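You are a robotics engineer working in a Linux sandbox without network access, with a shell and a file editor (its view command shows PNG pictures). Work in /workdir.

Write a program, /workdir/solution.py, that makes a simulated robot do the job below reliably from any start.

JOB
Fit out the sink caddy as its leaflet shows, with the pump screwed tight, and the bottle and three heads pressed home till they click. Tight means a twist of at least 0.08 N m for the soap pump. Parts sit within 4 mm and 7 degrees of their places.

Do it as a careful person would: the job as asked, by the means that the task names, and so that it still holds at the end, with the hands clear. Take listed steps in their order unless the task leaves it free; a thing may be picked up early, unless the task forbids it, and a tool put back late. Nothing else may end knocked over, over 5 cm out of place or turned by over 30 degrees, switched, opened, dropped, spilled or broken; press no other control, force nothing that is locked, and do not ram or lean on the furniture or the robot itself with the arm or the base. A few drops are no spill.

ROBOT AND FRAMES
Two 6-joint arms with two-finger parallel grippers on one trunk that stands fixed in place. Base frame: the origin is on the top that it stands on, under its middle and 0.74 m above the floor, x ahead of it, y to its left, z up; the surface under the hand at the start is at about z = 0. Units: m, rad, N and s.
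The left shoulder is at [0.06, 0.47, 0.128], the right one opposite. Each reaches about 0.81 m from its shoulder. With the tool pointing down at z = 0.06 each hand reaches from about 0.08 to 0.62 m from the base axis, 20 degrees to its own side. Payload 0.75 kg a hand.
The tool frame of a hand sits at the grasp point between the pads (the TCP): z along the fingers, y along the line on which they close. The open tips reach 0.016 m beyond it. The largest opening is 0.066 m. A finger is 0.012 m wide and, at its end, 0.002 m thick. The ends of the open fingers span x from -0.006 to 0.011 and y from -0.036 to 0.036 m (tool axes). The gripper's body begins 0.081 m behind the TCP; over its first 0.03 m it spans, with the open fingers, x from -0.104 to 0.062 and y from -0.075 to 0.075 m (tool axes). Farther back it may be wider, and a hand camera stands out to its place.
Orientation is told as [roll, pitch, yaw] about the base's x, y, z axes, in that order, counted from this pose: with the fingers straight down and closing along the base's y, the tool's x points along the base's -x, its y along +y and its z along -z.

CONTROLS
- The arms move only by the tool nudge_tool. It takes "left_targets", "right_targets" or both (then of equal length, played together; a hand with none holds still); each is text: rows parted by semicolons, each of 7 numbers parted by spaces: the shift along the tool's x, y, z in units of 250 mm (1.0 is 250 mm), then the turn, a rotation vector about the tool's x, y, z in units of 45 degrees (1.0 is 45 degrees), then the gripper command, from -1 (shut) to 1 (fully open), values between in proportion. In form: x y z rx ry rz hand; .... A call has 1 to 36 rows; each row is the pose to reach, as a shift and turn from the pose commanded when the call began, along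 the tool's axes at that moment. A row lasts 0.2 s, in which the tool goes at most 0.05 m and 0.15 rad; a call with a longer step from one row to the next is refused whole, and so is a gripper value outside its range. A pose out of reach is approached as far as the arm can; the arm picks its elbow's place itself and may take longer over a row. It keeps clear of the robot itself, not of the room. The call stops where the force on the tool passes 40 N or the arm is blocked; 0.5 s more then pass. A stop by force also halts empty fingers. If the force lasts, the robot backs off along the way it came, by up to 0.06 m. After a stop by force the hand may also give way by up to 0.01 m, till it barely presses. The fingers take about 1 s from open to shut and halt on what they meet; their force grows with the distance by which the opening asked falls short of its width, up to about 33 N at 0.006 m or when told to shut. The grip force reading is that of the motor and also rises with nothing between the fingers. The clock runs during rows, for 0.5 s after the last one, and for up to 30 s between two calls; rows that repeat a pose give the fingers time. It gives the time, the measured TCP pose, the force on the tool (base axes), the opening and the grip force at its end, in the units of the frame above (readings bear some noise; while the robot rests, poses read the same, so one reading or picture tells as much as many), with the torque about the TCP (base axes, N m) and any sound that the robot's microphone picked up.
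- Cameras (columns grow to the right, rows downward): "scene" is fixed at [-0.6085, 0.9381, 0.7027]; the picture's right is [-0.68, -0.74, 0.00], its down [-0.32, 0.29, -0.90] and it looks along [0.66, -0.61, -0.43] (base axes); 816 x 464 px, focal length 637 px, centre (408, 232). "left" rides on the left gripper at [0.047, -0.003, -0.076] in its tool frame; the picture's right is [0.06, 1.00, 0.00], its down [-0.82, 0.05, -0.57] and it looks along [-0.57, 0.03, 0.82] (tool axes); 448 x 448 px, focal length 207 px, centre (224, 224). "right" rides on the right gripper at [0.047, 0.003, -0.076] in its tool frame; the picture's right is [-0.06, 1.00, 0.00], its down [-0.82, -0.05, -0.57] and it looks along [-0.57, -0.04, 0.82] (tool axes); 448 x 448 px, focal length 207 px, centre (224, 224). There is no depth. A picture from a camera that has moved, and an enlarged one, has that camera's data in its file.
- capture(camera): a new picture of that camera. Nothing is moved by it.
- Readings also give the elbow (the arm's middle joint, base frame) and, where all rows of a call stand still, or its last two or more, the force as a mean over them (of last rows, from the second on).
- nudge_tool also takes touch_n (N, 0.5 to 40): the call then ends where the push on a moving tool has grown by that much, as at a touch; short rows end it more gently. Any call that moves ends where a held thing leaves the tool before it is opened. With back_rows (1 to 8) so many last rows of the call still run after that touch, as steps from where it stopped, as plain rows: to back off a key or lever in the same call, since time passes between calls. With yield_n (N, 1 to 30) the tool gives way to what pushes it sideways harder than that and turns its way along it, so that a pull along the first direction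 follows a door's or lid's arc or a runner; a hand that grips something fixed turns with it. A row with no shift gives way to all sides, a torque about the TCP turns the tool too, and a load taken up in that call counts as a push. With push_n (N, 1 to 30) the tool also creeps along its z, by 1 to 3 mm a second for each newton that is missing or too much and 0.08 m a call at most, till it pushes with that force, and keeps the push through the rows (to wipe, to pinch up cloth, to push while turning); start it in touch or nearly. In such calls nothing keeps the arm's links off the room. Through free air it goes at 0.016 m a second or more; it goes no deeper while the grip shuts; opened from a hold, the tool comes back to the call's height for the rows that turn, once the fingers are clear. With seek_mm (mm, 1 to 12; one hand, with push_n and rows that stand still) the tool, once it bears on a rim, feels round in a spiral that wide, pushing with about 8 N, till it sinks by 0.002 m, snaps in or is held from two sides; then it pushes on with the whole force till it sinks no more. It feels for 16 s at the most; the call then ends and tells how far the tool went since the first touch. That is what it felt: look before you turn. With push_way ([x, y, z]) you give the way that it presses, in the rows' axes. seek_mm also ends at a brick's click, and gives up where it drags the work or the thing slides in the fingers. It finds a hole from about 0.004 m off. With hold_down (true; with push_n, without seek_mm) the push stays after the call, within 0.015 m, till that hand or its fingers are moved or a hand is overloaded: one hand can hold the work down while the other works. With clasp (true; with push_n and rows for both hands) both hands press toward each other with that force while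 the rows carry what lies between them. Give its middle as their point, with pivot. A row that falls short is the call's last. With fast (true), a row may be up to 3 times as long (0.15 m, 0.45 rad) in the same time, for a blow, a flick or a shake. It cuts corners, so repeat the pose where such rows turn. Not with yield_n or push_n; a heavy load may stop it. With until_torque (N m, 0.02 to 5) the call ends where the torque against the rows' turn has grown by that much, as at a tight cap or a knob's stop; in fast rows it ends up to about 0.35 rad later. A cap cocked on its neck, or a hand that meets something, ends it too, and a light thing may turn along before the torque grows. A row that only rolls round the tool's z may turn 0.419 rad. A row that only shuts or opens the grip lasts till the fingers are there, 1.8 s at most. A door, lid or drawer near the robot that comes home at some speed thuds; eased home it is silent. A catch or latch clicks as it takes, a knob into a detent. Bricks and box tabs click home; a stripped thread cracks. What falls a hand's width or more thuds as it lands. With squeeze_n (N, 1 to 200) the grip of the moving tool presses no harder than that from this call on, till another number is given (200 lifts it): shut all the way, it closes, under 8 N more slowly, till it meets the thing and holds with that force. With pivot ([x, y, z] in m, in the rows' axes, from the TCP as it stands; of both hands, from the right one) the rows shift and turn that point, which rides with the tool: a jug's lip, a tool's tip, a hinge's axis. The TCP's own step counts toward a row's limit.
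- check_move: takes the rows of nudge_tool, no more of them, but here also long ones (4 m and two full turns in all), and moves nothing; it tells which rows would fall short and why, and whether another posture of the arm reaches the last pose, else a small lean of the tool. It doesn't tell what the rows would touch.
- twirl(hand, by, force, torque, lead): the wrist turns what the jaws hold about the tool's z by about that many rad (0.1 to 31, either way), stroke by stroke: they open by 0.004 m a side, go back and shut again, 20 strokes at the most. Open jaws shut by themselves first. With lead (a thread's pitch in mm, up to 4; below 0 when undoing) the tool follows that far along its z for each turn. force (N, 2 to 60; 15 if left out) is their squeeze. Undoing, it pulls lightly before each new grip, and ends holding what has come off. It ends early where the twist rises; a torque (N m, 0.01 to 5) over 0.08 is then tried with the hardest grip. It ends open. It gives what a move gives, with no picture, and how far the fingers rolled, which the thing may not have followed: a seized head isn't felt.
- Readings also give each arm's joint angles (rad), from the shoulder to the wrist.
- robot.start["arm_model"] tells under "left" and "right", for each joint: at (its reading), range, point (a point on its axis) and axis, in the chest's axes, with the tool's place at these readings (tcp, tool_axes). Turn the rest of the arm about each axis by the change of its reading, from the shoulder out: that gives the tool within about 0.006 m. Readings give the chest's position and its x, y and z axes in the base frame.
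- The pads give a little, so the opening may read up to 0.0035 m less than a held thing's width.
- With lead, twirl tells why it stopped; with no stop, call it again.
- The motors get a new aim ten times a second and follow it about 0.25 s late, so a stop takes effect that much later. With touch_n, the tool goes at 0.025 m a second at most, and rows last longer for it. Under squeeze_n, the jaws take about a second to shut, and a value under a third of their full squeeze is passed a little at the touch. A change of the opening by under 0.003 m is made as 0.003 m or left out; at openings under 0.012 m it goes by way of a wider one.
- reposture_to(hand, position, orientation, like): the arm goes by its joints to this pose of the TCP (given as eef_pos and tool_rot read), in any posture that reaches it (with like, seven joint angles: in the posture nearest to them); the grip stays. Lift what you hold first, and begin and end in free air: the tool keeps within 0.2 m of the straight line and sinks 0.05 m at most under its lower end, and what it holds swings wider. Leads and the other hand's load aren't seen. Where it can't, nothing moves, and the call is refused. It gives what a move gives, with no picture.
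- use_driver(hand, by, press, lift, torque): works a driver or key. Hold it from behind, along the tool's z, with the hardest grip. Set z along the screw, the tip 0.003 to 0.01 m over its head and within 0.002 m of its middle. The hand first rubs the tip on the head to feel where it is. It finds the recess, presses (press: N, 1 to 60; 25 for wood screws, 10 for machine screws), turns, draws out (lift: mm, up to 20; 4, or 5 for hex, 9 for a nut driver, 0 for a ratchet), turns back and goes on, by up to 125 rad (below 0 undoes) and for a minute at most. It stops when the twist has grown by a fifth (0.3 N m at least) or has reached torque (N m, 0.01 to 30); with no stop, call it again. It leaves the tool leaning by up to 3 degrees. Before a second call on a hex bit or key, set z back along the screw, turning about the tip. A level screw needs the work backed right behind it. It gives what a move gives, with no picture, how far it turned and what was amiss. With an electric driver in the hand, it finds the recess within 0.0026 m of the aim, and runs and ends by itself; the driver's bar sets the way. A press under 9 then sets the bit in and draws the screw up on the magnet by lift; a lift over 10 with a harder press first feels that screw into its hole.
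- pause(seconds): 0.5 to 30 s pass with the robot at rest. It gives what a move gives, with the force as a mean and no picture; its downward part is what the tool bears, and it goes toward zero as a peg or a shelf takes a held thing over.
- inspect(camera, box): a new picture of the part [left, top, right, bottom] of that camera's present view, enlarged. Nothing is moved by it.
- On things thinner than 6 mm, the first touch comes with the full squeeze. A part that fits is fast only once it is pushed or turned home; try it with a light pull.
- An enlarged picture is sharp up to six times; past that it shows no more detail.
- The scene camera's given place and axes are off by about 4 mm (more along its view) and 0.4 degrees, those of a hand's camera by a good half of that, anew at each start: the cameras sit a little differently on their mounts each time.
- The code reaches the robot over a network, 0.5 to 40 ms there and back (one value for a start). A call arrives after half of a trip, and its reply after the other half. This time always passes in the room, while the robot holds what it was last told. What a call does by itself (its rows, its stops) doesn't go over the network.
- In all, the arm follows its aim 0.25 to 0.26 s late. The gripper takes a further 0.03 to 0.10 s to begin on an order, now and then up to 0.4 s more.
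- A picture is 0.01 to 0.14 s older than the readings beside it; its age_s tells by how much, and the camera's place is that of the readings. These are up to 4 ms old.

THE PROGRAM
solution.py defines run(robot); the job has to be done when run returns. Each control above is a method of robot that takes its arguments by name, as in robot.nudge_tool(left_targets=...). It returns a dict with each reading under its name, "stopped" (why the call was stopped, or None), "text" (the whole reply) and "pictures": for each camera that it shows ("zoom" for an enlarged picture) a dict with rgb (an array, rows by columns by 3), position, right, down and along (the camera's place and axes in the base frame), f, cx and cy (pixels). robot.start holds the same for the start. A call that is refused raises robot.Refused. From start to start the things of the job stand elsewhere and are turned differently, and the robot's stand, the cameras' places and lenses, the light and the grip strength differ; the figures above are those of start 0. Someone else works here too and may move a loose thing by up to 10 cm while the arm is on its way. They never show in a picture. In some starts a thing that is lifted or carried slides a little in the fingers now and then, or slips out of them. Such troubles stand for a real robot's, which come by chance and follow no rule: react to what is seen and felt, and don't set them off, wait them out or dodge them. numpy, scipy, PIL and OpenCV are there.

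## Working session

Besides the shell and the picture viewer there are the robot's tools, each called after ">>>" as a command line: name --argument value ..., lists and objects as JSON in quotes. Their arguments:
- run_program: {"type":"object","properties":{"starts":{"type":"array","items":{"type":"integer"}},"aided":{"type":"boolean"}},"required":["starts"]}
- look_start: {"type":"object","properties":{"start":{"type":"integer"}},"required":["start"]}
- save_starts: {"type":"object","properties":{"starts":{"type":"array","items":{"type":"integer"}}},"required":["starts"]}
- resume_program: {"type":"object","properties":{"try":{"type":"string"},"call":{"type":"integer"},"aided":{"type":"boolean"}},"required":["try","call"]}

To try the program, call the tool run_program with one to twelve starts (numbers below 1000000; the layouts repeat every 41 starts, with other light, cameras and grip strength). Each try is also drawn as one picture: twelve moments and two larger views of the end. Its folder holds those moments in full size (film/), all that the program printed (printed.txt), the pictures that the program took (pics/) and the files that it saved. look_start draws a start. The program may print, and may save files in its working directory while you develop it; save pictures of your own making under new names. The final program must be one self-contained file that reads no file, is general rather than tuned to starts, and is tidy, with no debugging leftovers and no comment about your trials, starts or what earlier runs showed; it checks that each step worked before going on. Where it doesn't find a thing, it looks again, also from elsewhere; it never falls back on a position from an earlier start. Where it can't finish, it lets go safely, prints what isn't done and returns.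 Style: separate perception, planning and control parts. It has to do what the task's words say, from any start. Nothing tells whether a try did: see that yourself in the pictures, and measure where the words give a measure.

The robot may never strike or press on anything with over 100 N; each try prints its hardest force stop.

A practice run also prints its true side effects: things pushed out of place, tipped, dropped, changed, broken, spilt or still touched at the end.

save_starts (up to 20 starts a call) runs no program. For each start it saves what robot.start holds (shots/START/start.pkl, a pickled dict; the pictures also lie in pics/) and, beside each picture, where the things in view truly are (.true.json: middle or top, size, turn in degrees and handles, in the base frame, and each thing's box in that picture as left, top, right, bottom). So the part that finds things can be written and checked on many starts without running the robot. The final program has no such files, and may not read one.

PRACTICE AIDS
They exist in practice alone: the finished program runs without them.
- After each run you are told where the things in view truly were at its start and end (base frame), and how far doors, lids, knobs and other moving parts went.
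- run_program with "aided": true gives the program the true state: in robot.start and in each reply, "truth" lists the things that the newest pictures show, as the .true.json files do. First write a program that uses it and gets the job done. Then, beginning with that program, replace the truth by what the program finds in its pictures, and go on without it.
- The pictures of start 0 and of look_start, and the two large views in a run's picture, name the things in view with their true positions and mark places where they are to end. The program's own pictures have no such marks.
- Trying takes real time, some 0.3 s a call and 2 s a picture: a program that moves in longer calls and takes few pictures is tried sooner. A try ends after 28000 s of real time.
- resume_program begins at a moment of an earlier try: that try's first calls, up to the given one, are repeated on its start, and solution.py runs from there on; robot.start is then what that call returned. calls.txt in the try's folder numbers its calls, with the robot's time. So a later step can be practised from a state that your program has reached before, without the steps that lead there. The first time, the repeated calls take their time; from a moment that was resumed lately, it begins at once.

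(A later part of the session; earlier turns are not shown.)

>>> run_program --starts '[42,43,44,45,46,47,48,73,106,119]' --aided true

```text
start 42: the program ran to its end; ended at 1581 s after 1086 calls; force stops 0; side effects: none; picture: runs/070_start42/film.png
truly, at the start (base frame, m): sink caddy middle [0.327, -0.105, 0.021], turned -89.0 degrees; caddy divider middle [0.471, 0.219, 0.032], turned -95.0 degrees; caddy divider middle [0.468, 0.174, 0.032], turned -95.0 degrees; washing-up pad middle [0.428, 0.373, 0.013], turned -164.0 degrees; washing-up pad middle [0.446, -0.073, 0.013], turned 173.0 degrees; washing-up pad middle [0.192, -0.111, 0.013], turned 19.0 degrees; dish brush handle middle [0.402, -0.373, 0.054], turned -76.0 degrees; cup brush handle middle [0.325, -0.367, 0.064], turned -99.0 degrees; dish soap bottle middle [0.186, 0.15, 0.027], turned -161.0 degrees; soap pump middle [0.159, 0.03, 0.017], turned -18.0 degrees; pump head middle [0.27, -0.304, 0.011], turned -127.0 degrees; dish brush head middle [0.556, -0.462, 0.022], turned 88.0 degrees; cup brush head middle [0.391, -0.429, 0.02], turned -6.0 degrees; packing block middle [0.468, 0.174, 0.034], turned -95.0 degrees; caddy leaflet middle [0.619, -0.136, 0.133], turned -89.0 degrees
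truly, at the end (base frame, m): sink caddy middle [0.327, -0.105, 0.021], turned -89.0 degrees; caddy divider middle [0.326, -0.1, 0.038], turned -89.0 degrees; caddy divider middle [0.326, -0.065, 0.038], turned -89.0 degrees; washing-up pad middle [0.326, -0.045, 0.053], turned 91.0 degrees; washing-up pad middle [0.326, -0.083, 0.053], turned -90.0 degrees; washing-up pad middle [0.326, -0.12, 0.053], turned 91.0 degrees; dish brush handle middle [0.328, -0.166, 0.064], turned -52.0 degrees; cup brush handle middle [0.328, -0.222, 0.074], turned -82.0 degrees; dish soap bottle middle [0.325, 0.008, 0.058], turned 90.0 degrees; soap pump middle [0.325, 0.008, 0.083], turned 76.0 degrees; pump head middle [0.325, -0.005, 0.133], turned -90.0 degrees; dish brush head middle [0.328, -0.166, 0.127], turned -114.0 degrees; cup brush head middle [0.328, -0.223, 0.155], turned -60.0 degrees
Trying again: the blue pad does not sit right yet.
All parts are fitted.
snap pop snap snap snap snap

start 43: the program ran to its end; ended at 1586 s after 1116 calls; force stops 0; side effects: none; picture: runs/070_start43/film.png
truly, at the start (base frame, m): sink caddy middle [0.341, 0.05, 0.021], turned 118.0 degrees; caddy divider middle [0.417, 0.352, 0.032], turned -88.0 degrees; caddy divider middle [0.419, 0.307, 0.032], turned -88.0 degrees; washing-up pad middle [0.096, 0.23, 0.013], turned 34.0 degrees; washing-up pad middle [0.338, 0.573, 0.013], turned 149.0 degrees; washing-up pad middle [0.298, 0.357, 0.013], turned -134.0 degrees; dish brush handle middle [0.412, -0.149, 0.054], turned -96.0 degrees; cup brush handle middle [0.393, -0.197, 0.064], turned -97.0 degrees; dish soap bottle middle [0.145, 0.034, 0.027], turned -58.0 degrees; soap pump middle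 [0.354, 0.308, 0.017], turned 99.0 degrees; pump head middle [0.098, -0.205, 0.011], turned 159.0 degrees; dish brush head middle [0.297, -0.19, 0.022], turned 76.0 degrees; cup brush head middle [0.463, -0.212, 0.02], turned -165.0 degrees; packing block middle [0.419, 0.307, 0.034], turned -88.0 degrees; caddy leaflet middle [0.61, 0.125, 0.133], turned -88.0 degrees
truly, at the end (base frame, m): sink caddy middle [0.341, 0.05, 0.021], turned 118.0 degrees; caddy divider middle [0.342, 0.046, 0.038], turned -62.0 degrees; caddy divider middle [0.358, 0.015, 0.038], turned 118.0 degrees; washing-up pad middle [0.367, -0.002, 0.053], turned 119.0 degrees; washing-up pad middle [0.349, 0.029, 0.053], turned -62.0 degrees; washing-up pad middle [0.335, 0.061, 0.053], turned -62.0 degrees; dish brush handle middle [0.312, 0.105, 0.064], turned 25.0 degrees; cup brush handle middle [0.285, 0.154, 0.074], turned -26.0 degrees; dish soap bottle middle [0.393, -0.051, 0.058], turned -154.0 degrees; soap pump middle [0.393, -0.051, 0.083], turned 135.0 degrees; pump head middle [0.387, -0.039, 0.133], turned 118.0 degrees; dish brush head middle [0.312, 0.105, 0.127], turned -164.0 degrees; cup brush head middle [0.284, 0.154, 0.155], turned -78.0 degrees; packing block middle [0.419, 0.307, 0.034], turned -87.0 degrees
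Trying again: the arm fell short of a pose.
All parts are fitted.
snap pop snap snap snap snap

start 44: the program ran to its end; ended at 1583 s after 1115 calls; force stops 0; side effects: none; picture: runs/070_start44/film.png
truly, at the start (base frame, m): sink caddy middle [0.316, 0.123, 0.021], turned -90.0 degrees; caddy divider middle [0.394, 0.44, 0.032], turned -78.0 degrees; caddy divider middle [0.404, 0.396, 0.032], turned -78.0 degrees; washing-up pad middle [0.047, 0.169, 0.013], turned 96.0 degrees; washing-up pad middle [0.2, 0.071, 0.013], turned 173.0 degrees; washing-up pad middle [0.181, 0.221, 0.013], turned -58.0 degrees; dish brush handle middle [0.402, -0.159, 0.054], turned -105.0 degrees; cup brush handle middle [0.455, -0.245, 0.064], turned -92.0 degrees; dish soap bottle middle [0.293, 0.39, 0.027], turned 103.0 degrees; soap pump middle [0.42, 0.08, 0.017], turned -179.0 degrees; pump head middle [0.219, -0.134, 0.011], turned 115.0 degrees; dish brush head middle [0.397, -0.287, 0.022], turned 108.0 degrees; cup brush head middle [0.157, -0.009, 0.02], turned -164.0 degrees; packing block middle [0.404, 0.396, 0.034], turned -78.0 degrees; caddy leaflet middle [0.6, 0.201, 0.133], turned -87.0 degrees
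truly, at the end (base frame, m): sink caddy middle [0.316, 0.123, 0.021], turned -90.0 degrees; caddy divider middle [0.316, 0.128, 0.038], turned -90.0 degrees; caddy divider middle [0.316, 0.163, 0.038], turned -90.0 degrees; washing-up pad middle [0.316, 0.178, 0.053], turned -90.0 degrees; washing-up pad middle [0.316, 0.146, 0.053], turned 90.0 degrees; washing-up pad middle [0.317, 0.108, 0.053], turned 90.0 degrees; dish brush handle middle [0.316, 0.061, 0.064], turned -86.0 degrees; cup brush handle middle [0.315, 0.005, 0.074], turned -131.0 degrees; dish soap bottle middle [0.316, 0.236, 0.058], turned -90.0 degrees; soap pump middle [0.316, 0.236, 0.083], turned -76.0 degrees; pump head middle [0.316, 0.222, 0.133], turned -90.0 degrees; dish brush head middle [0.316, 0.061, 0.127], turned 147.0 degrees; cup brush head middle [0.315, 0.005, 0.155], turned -60.0 degrees; packing block middle [0.403, 0.396, 0.034], turned -78.0 degrees
Trying again: the pump is not where it was expected.
Trying again: the pump head is not where it was expected.
All parts are fitted.
snap pop snap snap snap snap

start 45: the program ran to its end; ended at 1637 s after 1130 calls; force stops 0; side effects: none; picture: runs/070_start45/film.png
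truly, at the start (base frame, m): sink caddy middle [0.244, 0.1, 0.021], turned 90.0 degrees; caddy divider middle [0.462, 0.402, 0.032], turned -87.0 degrees; caddy divider middle [0.465, 0.357, 0.032], turned -87.0 degrees; washing-up pad middle [0.25, 0.399, 0.013], turned 66.0 degrees; washing-up pad middle [0.005, 0.113, 0.013], turned 107.0 degrees; washing-up pad middle [0.127, 0.303, 0.013], turned 36.0 degrees; dish brush handle middle [0.387, -0.2, 0.054], turned -80.0 degrees; cup brush handle middle [0.411, -0.268, 0.064], turned -55.0 degrees; dish soap bottle middle [0.117, 0.059, 0.027], turned 136.0 degrees; soap pump middle [0.378, 0.17, 0.017], turned 42.0 degrees; pump head middle [0.135, -0.168, 0.011], turned 147.0 degrees; dish brush head middle [0.003, -0.228, 0.022], turned 25.0 degrees; cup brush head middle [0.273, -0.09, 0.02], turned -5.0 degrees; packing block middle [0.465, 0.357, 0.034], turned -87.0 degrees; caddy leaflet middle [0.569, 0.025, 0.133], turned -89.0 degrees
truly, at the end (base frame, m): sink caddy middle [0.243, 0.101, 0.021], turned 90.0 degrees; caddy divider middle [0.244, 0.096, 0.038], turned 90.0 degrees; caddy divider middle [0.242, 0.061, 0.038], turned 90.0 degrees; washing-up pad middle [0.244, 0.043, 0.053], turned 92.0 degrees; washing-up pad middle [0.242, 0.078, 0.053], turned -90.0 degrees; washing-up pad middle [0.243, 0.115, 0.053], turned -90.0 degrees; dish brush handle middle [0.244, 0.163, 0.064], turned -17.0 degrees; cup brush handle middle [0.245, 0.219, 0.074], turned -146.0 degrees; dish soap bottle middle [0.243, -0.013, 0.058], turned 179.0 degrees; soap pump middle [0.243, -0.013, 0.083], turned 144.0 degrees; pump head middle [0.243, 0.001, 0.133], turned 90.0 degrees; dish brush head middle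 [0.244, 0.163, 0.127], turned -126.0 degrees; cup brush head middle [0.245, 0.219, 0.156], turned -123.0 degrees; packing block middle [0.465, 0.356, 0.034], turned -87.0 degrees
All parts are fitted.
snap pop snap snap snap snap

start 46: the program ran to its end; ended at 1795 s after 1216 calls; force stops 1, the hardest at 42 N; side effects: none; picture: runs/070_start46/film.png
truly, at the start (base frame, m): sink caddy middle [0.383, -0.07, 0.021], turned -107.0 degrees; caddy divider middle [0.513, 0.296, 0.032], turned -108.0 degrees; washing-up pad middle [0.152, 0.304, 0.013], turned -154.0 degrees; washing-up pad middle [0.375, 0.348, 0.013], turned 61.0 degrees; washing-up pad middle [0.203, -0.105, 0.013], turned -113.0 degrees; dish brush handle middle [0.297, -0.332, 0.054], turned -91.0 degrees; cup brush handle middle [0.34, -0.352, 0.064], turned -89.0 degrees; dish soap bottle middle [0.109, 0.093, 0.027], turned -122.0 degrees; soap pump middle [0.448, 0.174, 0.017], turned -13.0 degrees; pump head middle [0.13, -0.234, 0.011], turned -101.0 degrees; dish brush head middle [0.347, -0.493, 0.022], turned -145.0 degrees; cup brush head middle [0.233, -0.318, 0.02], turned -89.0 degrees; packing block middle [0.499, 0.253, 0.034], turned -108.0 degrees; caddy leaflet middle [0.617, -0.126, 0.133], turned -88.0 degrees
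truly, at the end (base frame, m): sink caddy middle [0.384, -0.07, 0.021], turned -107.0 degrees; caddy divider middle [0.385, -0.065, 0.038], turned -107.0 degrees; caddy divider middle [0.394, -0.031, 0.038], turned -107.0 degrees; washing-up pad middle [0.401, -0.013, 0.053], turned 73.0 degrees; washing-up pad middle [0.389, -0.05, 0.053], turned -107.0 degrees; washing-up pad middle [0.38, -0.082, 0.053], turned 75.0 degrees; dish brush handle middle [0.365, -0.129, 0.064], turned 97.0 degrees; cup brush handle middle [0.349, -0.182, 0.074], turned 124.0 degrees; dish soap bottle middle [0.417, 0.038, 0.058], turned 163.0 degrees; soap pump middle [0.417, 0.038, 0.083], turned 79.0 degrees; pump head middle [0.413, 0.025, 0.134], turned -103.0 degrees; dish brush head middle [0.366, -0.129, 0.127], turned -154.0 degrees; cup brush head middle [0.349, -0.182, 0.155], turned -120.0 degrees; packing block middle [0.498, 0.254, 0.034], turned -108.0 degrees
Trying again: the fingers met something on their way in.
All parts are fitted.
snap pop snap pop snap snap snap snap

start 47: the program ran to its end; ended at 1615 s after 1166 calls; force stops 0; side effects: none; picture: runs/070_start47/film.png
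truly, at the start (base frame, m): sink caddy middle [0.326, 0.086, 0.021], turned -89.0 degrees; caddy divider middle [0.473, 0.474, 0.032], turned -124.0 degrees; caddy divider middle [0.448, 0.437, 0.032], turned -124.0 degrees; washing-up pad middle [0.281, 0.482, 0.013], turned -84.0 degrees; washing-up pad middle [0.064, 0.263, 0.013], turned 145.0 degrees; washing-up pad middle [0.456, 0.239, 0.013], turned -60.0 degrees; dish brush handle middle [0.463, -0.03, 0.054], turned -106.0 degrees; cup brush handle middle [0.294, -0.277, 0.064], turned -68.0 degrees; dish soap bottle middle [0.075, 0.117, 0.027], turned -118.0 degrees; soap pump middle [0.289, 0.386, 0.017], turned -180.0 degrees; pump head middle [0.185, -0.006, 0.011], turned 59.0 degrees; dish brush head middle [0.566, -0.212, 0.022], turned -179.0 degrees; cup brush head middle [0.134, -0.134, 0.02], turned -15.0 degrees; packing block middle [0.448, 0.437, 0.034], turned -124.0 degrees; caddy leaflet middle [0.626, 0.069, 0.133], turned -90.0 degrees
truly, at the end (base frame, m): sink caddy middle [0.326, 0.086, 0.021], turned -89.0 degrees; caddy divider middle [0.327, 0.091, 0.038], turned -89.0 degrees; caddy divider middle [0.325, 0.126, 0.038], turned -89.0 degrees; washing-up pad middle [0.324, 0.145, 0.053], turned 92.0 degrees; washing-up pad middle [0.325, 0.106, 0.053], turned 92.0 degrees; washing-up pad middle [0.325, 0.072, 0.053], turned 91.0 degrees; dish brush handle middle [0.327, 0.024, 0.064], turned -98.0 degrees; cup brush handle middle [0.329, -0.032, 0.074], turned 10.0 degrees; dish soap bottle middle [0.324, 0.199, 0.058], turned -88.0 degrees; soap pump middle [0.324, 0.199, 0.083], turned -124.0 degrees; pump head middle [0.324, 0.186, 0.133], turned -88.0 degrees;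 dish brush head middle [0.327, 0.024, 0.127], turned -149.0 degrees; cup brush head middle [0.329, -0.032, 0.155], turned 81.0 degrees; packing block middle [0.448, 0.437, 0.034], turned -124.0 degrees
Trying again: the cup head is not where it was expected.
All parts are fitted.
snap pop snap snap snap snap

start 48: the program ran to its end; ended at 1697 s after 1155 calls; force stops 0; side effects: none; picture: runs/070_start48/film.png
truly, at the start (base frame, m): sink caddy middle [0.352, -0.1, 0.021], turned -89.0 degrees; caddy divider middle [0.312, 0.218, 0.032], turned -89.0 degrees; caddy divider middle [0.313, 0.173, 0.032], turned -89.0 degrees; washing-up pad middle [0.044, 0.221, 0.013], turned -163.0 degrees; washing-up pad middle [0.466, -0.069, 0.013], turned -170.0 degrees; washing-up pad middle [0.184, 0.307, 0.013], turned 113.0 degrees; dish brush handle middle [0.269, -0.321, 0.054], turned -103.0 degrees; cup brush handle middle [0.34, -0.333, 0.064], turned -123.0 degrees; dish soap bottle middle [0.187, 0.123, 0.027], turned -51.0 degrees; soap pump middle [0.134, -0.07, 0.017], turned -75.0 degrees; pump head middle [0.225, -0.063, 0.011], turned -43.0 degrees; dish brush head middle [0.237, -0.185, 0.022], turned 161.0 degrees; cup brush head middle [0.434, -0.373, 0.02], turned 139.0 degrees; packing block middle [0.313, 0.173, 0.034], turned -89.0 degrees; caddy leaflet middle [0.612, -0.039, 0.133], turned -90.0 degrees
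truly, at the end (base frame, m): sink caddy middle [0.351, -0.099, 0.021], turned -89.0 degrees; caddy divider middle [0.351, -0.094, 0.038], turned 91.0 degrees; caddy divider middle [0.349, -0.06, 0.038], turned -89.0 degrees; washing-up pad middle [0.35, -0.042, 0.053], turned 91.0 degrees; washing-up pad middle [0.35, -0.076, 0.053], turned 92.0 degrees; washing-up pad middle [0.353, -0.112, 0.053], turned -89.0 degrees; dish brush handle middle [0.353, -0.161, 0.064], turned -146.0 degrees; cup brush handle middle [0.355, -0.216, 0.074], turned -149.0 degrees; dish soap bottle middle [0.348, 0.015, 0.058], turned -179.0 degrees; soap pump middle [0.348, 0.015, 0.083], turned -73.0 degrees; pump head middle [0.348, 0.001, 0.133], turned -90.0 degrees; dish brush head middle [0.353, -0.161, 0.127], turned -101.0 degrees; cup brush head middle [0.355, -0.216, 0.156], turned -164.0 degrees; packing block middle [0.312, 0.173, 0.034], turned -89.0 degrees
Trying again: the pump is not where it was expected.
All parts are fitted.
snap pop snap snap snap snap

start 73: the program ran to its end; ended at 1564 s after 1024 calls; force stops 0; side effects: none; picture: runs/070_start73/film.png
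truly, at the start (base frame, m): sink caddy middle [0.279, -0.095, 0.021], turned -97.0 degrees; caddy divider middle [0.43, 0.281, 0.032], turned -85.0 degrees; caddy divider middle [0.434, 0.236, 0.032], turned -85.0 degrees; washing-up pad middle [0.03, 0.205, 0.013], turned 129.0 degrees; washing-up pad middle [0.255, 0.403, 0.013], turned -5.0 degrees; washing-up pad middle [0.416, 0.085, 0.043], turned 65.0 degrees; dish brush handle middle [0.381, -0.202, 0.054], turned -93.0 degrees; cup brush handle middle [0.499, -0.292, 0.064], turned -74.0 degrees; dish soap bottle middle [0.314, 0.12, 0.027], turned -11.0 degrees; soap pump middle [0.413, -0.015, 0.017], turned -65.0 degrees; pump head middle [0.456, -0.117, 0.011], turned 158.0 degrees; dish brush head middle [0.328, -0.405, 0.022], turned 39.0 degrees; cup brush head middle [0.178, -0.314, 0.02], turned -29.0 degrees; packing block middle [0.434, 0.236, 0.034], turned -85.0 degrees; caddy leaflet middle [0.613, 0.004, 0.133], turned -88.0 degrees
truly, at the end (base frame, m): sink caddy middle [0.279, -0.094, 0.021], turned -96.0 degrees; caddy divider middle [0.278, -0.089, 0.038], turned -96.0 degrees; caddy divider middle [0.282, -0.054, 0.038], turned -96.0 degrees; washing-up pad middle [0.283, -0.038, 0.053], turned 86.0 degrees; washing-up pad middle [0.28, -0.073, 0.053], turned -97.0 degrees; washing-up pad middle [0.278, -0.106, 0.053], turned 86.0 degrees; dish brush handle middle [0.272, -0.156, 0.064], turned 154.0 degrees; cup brush handle middle [0.266, -0.212, 0.074], turned -162.0 degrees; dish soap bottle middle [0.291, 0.019, 0.058], turned 83.0 degrees; soap pump middle [0.291, 0.019, 0.083], turned -167.0 degrees; pump head middle [0.289, 0.006, 0.133], turned -96.0 degrees; dish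 brush head middle [0.272, -0.156, 0.127], turned -153.0 degrees; cup brush head middle [0.266, -0.212, 0.156], turned 128.0 degrees; packing block middle [0.434, 0.237, 0.034], turned -85.0 degrees
All parts are fitted.
snap pop snap snap snap snap

start 106: the program ran to its end; ended at 1602 s after 1090 calls; force stops 0; side effects: none; picture: runs/070_start106/film.png
truly, at the start (base frame, m): sink caddy middle [0.418, -0.086, 0.021], turned 98.0 degrees; caddy divider middle [0.42, 0.238, 0.032], turned -86.0 degrees; caddy divider middle [0.423, 0.193, 0.032], turned -86.0 degrees; washing-up pad middle [0.279, 0.074, 0.013], turned 105.0 degrees; washing-up pad middle [0.184, 0.173, 0.013], turned 35.0 degrees; washing-up pad middle [0.383, 0.355, 0.013], turned -21.0 degrees; dish brush handle middle [0.443, -0.358, 0.054], turned -59.0 degrees; cup brush handle middle [0.489, -0.435, 0.064], turned -60.0 degrees; dish soap bottle middle [0.125, -0.219, 0.027], turned -47.0 degrees; soap pump middle [0.523, 0.316, 0.017], turned -45.0 degrees; pump head middle [0.272, -0.07, 0.011], turned 22.0 degrees; dish brush head middle [0.246, -0.434, 0.022], turned -73.0 degrees; cup brush head middle [0.278, -0.233, 0.02], turned -42.0 degrees; packing block middle [0.423, 0.193, 0.034], turned -86.0 degrees; caddy leaflet middle [0.609, -0.074, 0.133], turned -91.0 degrees
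truly, at the end (base frame, m): sink caddy middle [0.417, -0.087, 0.021], turned 97.0 degrees; caddy divider middle [0.417, -0.092, 0.038], turned 97.0 degrees; caddy divider middle [0.422, -0.127, 0.038], turned 97.0 degrees; washing-up pad middle [0.425, -0.144, 0.053], turned 100.0 degrees; washing-up pad middle [0.42, -0.109, 0.053], turned -81.0 degrees; washing-up pad middle [0.414, -0.076, 0.053], turned 100.0 degrees; dish brush handle middle [0.41, -0.025, 0.064], turned -18.0 degrees; cup brush handle middle [0.403, 0.031, 0.074], turned 13.0 degrees; dish soap bottle middle [0.432, -0.199, 0.058], turned -84.0 degrees; soap pump middle [0.432, -0.199, 0.083], turned 121.0 degrees; pump head middle [0.43, -0.186, 0.133], turned 97.0 degrees; dish brush head middle [0.41, -0.025, 0.127], turned 174.0 degrees; cup brush head middle [0.402, 0.031, 0.155], turned -111.0 degrees; packing block middle [0.423, 0.195, 0.034], turned -86.0 degrees
All parts are fitted.
snap pop snap pop snap snap snap snap

start 119: the program ran to its end; ended at 1506 s after 1022 calls; force stops 0; side effects: none; picture: runs/070_start119/film.png
truly, at the start (base frame, m): sink caddy middle [0.29, 0.05, 0.021], turned -90.0 degrees; caddy divider middle [0.42, 0.422, 0.032], turned -79.0 degrees; caddy divider middle [0.429, 0.378, 0.032], turned -79.0 degrees; washing-up pad middle [0.241, 0.503, 0.013], turned 50.0 degrees; washing-up pad middle [0.221, 0.367, 0.013], turned 109.0 degrees; washing-up pad middle [0.286, 0.273, 0.013], turned 109.0 degrees; dish brush handle middle [0.293, -0.158, 0.054], turned -57.0 degrees; cup brush handle middle [0.233, -0.22, 0.064], turned -79.0 degrees; dish soap bottle middle [0.405, 0.041, 0.027], turned -131.0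 degrees; soap pump middle [0.11, 0.245, 0.017], turned 114.0 degrees; pump head middle [0.196, 0.026, 0.011], turned -112.0 degrees; dish brush head middle [0.096, -0.33, 0.022], turned -10.0 degrees; cup brush head middle [0.156, -0.063, 0.02], turned 112.0 degrees; packing block middle [0.429, 0.378, 0.034], turned -79.0 degrees
truly, at the end (base frame, m): sink caddy middle [0.29, 0.05, 0.021], turned -90.0 degrees; caddy divider middle [0.29, 0.055, 0.038], turned -90.0 degrees; caddy divider middle [0.29, 0.09, 0.038], turned -90.0 degrees; washing-up pad middle [0.289, 0.106, 0.053], turned 91.0 degrees; washing-up pad middle [0.288, 0.072, 0.053], turned 90.0 degrees; washing-up pad middle [0.291, 0.035, 0.053], turned 90.0 degrees; dish brush handle middle [0.29, -0.011, 0.064], turned -23.0 degrees; cup brush handle middle [0.289, -0.067, 0.074], turned 102.0 degrees; dish soap bottle middle [0.29, 0.163, 0.058], turned 180.0 degrees; soap pump middle [0.29, 0.163, 0.083], turned -89.0 degrees; pump head middle [0.29, 0.15, 0.133], turned -91.0 degrees; dish brush head middle [0.29, -0.011, 0.127], turned -167.0 degrees; cup brush head middle [0.289, -0.067, 0.155], turned -104.0 degrees; packing block middle [0.429, 0.377, 0.034], turned -79.0 degrees
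All parts are fitted.
snap pop snap snap snap snap
```

```bash
cd /workdir && cp -r dev/src dev/src_ctx12 && python3 dev/ev.py 70 2>&1 | tail -60; wc -l dev/src/*; cat dev/build.py
```

```text
== 070_start42 END 1086 1581.3 cpu 107
   Trying again: the blue pad does not sit right yet. | All parts are fitted. | snap pop snap snap snap snap
   worst 3.0 mm 1 deg; [('washing-up pad', array([-3.,  0.,  0.]), 0.0, 0)]
== 070_start43 END 1116 1585.5 cpu 116
   Trying again: the arm fell short of a pose. | All parts are fitted. | snap pop snap snap snap snap
   worst 2.8 mm 2 deg; []
== 070_start44 END 1115 1583.3 cpu 122
   Trying again: the pump is not where it was expected. | Trying again: the pump head is not where it was expected. | All parts are fitted. | snap pop snap snap snap snap
   worst 2.2 mm 1 deg; []
== 070_start45 END 1130 1636.8 cpu 122
   All parts are fitted. | snap pop snap snap snap snap
   worst 2.2 mm 2 deg; []
== 070_start46 END 1216 1795.3 cpu 113
   Trying again: the fingers met something on their way in. | All parts are fitted. | snap pop snap pop snap snap snap snap
   worst 2.5 mm 4 deg; [('pump head', array([ 0.2, -0. ,  0.7]), 4.0, 1)]
== 070_start47 END 1166 1615.2 cpu 121
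   Trying again: the cup head is not where it was expected. | All parts are fitted. | snap pop snap snap snap snap
   worst 2.2 mm 1 deg; []
== 070_start48 END 1155 1696.6 cpu 111
   Trying again: the pump is not where it was expected. | All parts are fitted. | snap pop snap snap snap snap
   worst 2.4 mm 1 deg; []
== 070_start73 END 1024 1564.1 cpu 102
   All parts are fitted. | snap pop snap snap snap snap
   worst 2.1 mm 2 deg; []
== 070_start106 END 1090 1602.2 cpu 106
   All parts are fitted. | snap pop snap pop snap snap snap snap
   worst 2.4 mm 3 deg; []
== 070_start119 END 1022 1506.1 cpu 96
   All parts are fitted. | snap pop snap snap snap snap
   worst 2.2 mm 1 deg; []
   301 dev/src/00_head.py
    49 dev/src/10_shapes.py
   176 dev/src/15_parts.py
   158 dev/src/20_kinematics.py
   195 dev/src/30_vision.py
   112 dev/src/35_calibration.py
   202 dev/src/40_detection.py
    88 dev/src/42_hunt.py
   205 dev/src/45_world.py
   210 dev/src/50_space.py
   255 dev/src/55_regrasp.py
   226 dev/src/70_control.py
   145 dev/src/80_explore.py
   469 dev/src/85_skills.py
   195 dev/src/90_job.py
  2986 total
import glob,sys,re
def source(final=False,extra=(),upto='99'):
    out=[]
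    for f in [f for f in sorted(glob.glob('/workdir/dev/src/*.py')) if f.split('/')[-1][:2]<=upto]+list(extra):
        for l in open(f):
            if final and l.rstrip().endswith('#DEV'): continue
            out.append(l)
    return ''.join(out)
if __name__=='__main__':
    a=sys.argv[1:]
    if a==['final']: s=source(True)
    else: s=source(False,['/workdir/dev/devtools.py']+a)
    open('/workdir/solution.py','w').write(s); open('/workdir/dev/sol.py','w').write(source(False,['/workdir/dev/devtools.py']))
    compile(s,'solution.py','exec'); print(len(s.splitlines()),'lines')
```

```bash
cd /workdir && cat dev/ev.py; df -h /workdir | tail -1
```

```text
import sys,glob,pickle,re,numpy as np
WANT={'caddy divider':[(-39.5,38),(-4.5,38)],'washing-up pad':[(-57,53),(-22,53),(13,53)],'dish soap bottle':[(-113,58)],'soap pump':[(-113,83)],'pump head':[(-99.5,133.3)],
'dish brush handle':[(62,63.5)],'cup brush handle':[(118,73.5)],'dish brush head':[(62,126.7)],'cup brush head':[(118,155)]}
def judge(T):
    c=next(t for t in T if t['name']=='sink caddy'); a=np.radians(c['yaw']); R=np.array([[np.cos(a),np.sin(a),0],[-np.sin(a),np.cos(a),0],[0,0,1]]); out=[]
    for n,W in WANT.items():
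        G=sorted([((R@(np.array(t['centre'])-[*c['centre'][:2],0]))*1e3,t) for t in T if t['name']==n],key=lambda x:x[0][0])
        if len(G)!=len(W): out.append((n,99,0,0,None)); continue
        for (p,t),(x,z) in zip(G,W):
            per={'caddy divider':180,'washing-up pad':180,'dish soap bottle':90,'pump head':360}.get(n); yaw=(t['yaw']-c['yaw']+per/2)%per-per/2 if per else 0
            d=p-[x,0,z]; out.append((n,np.linalg.norm(d),yaw,min(t['tilt'],180-t['tilt']),d.round(1)))
    return out
if __name__=='__main__':
  for run in sorted(glob.glob('/workdir/runs/%03d_start*'%int(sys.argv[1])),key=lambda r:int(r.split('start')[1])):
    L=open(run+'/log.txt').read(); print('==',run.split('/')[-1],(re.findall('END.*',L) or ['running'])[0])
    try: print('  ',open(run+'/printed.txt').read().strip().replace('\n',' | ')[:600])
    except Exception: pass
    try: TT=pickle.load(open(run+'/truths.pkl','rb'))
    except Exception: continue
    if not TT: continue
    T=max((t for n,t in TT[-40:][::-1]),key=len); J=judge(T)
    print('   worst %.1f mm %.0f deg;'%(max(j[1] for j in J),max(np.hypot(j[2],j[3]) for j in J)),[(j[0],j[4],j[2],j[3]) for j in J if j[1]>3 or np.hypot(j[2],j[3])>4])
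/dev/vda        252G   29G   53G  36% /
```

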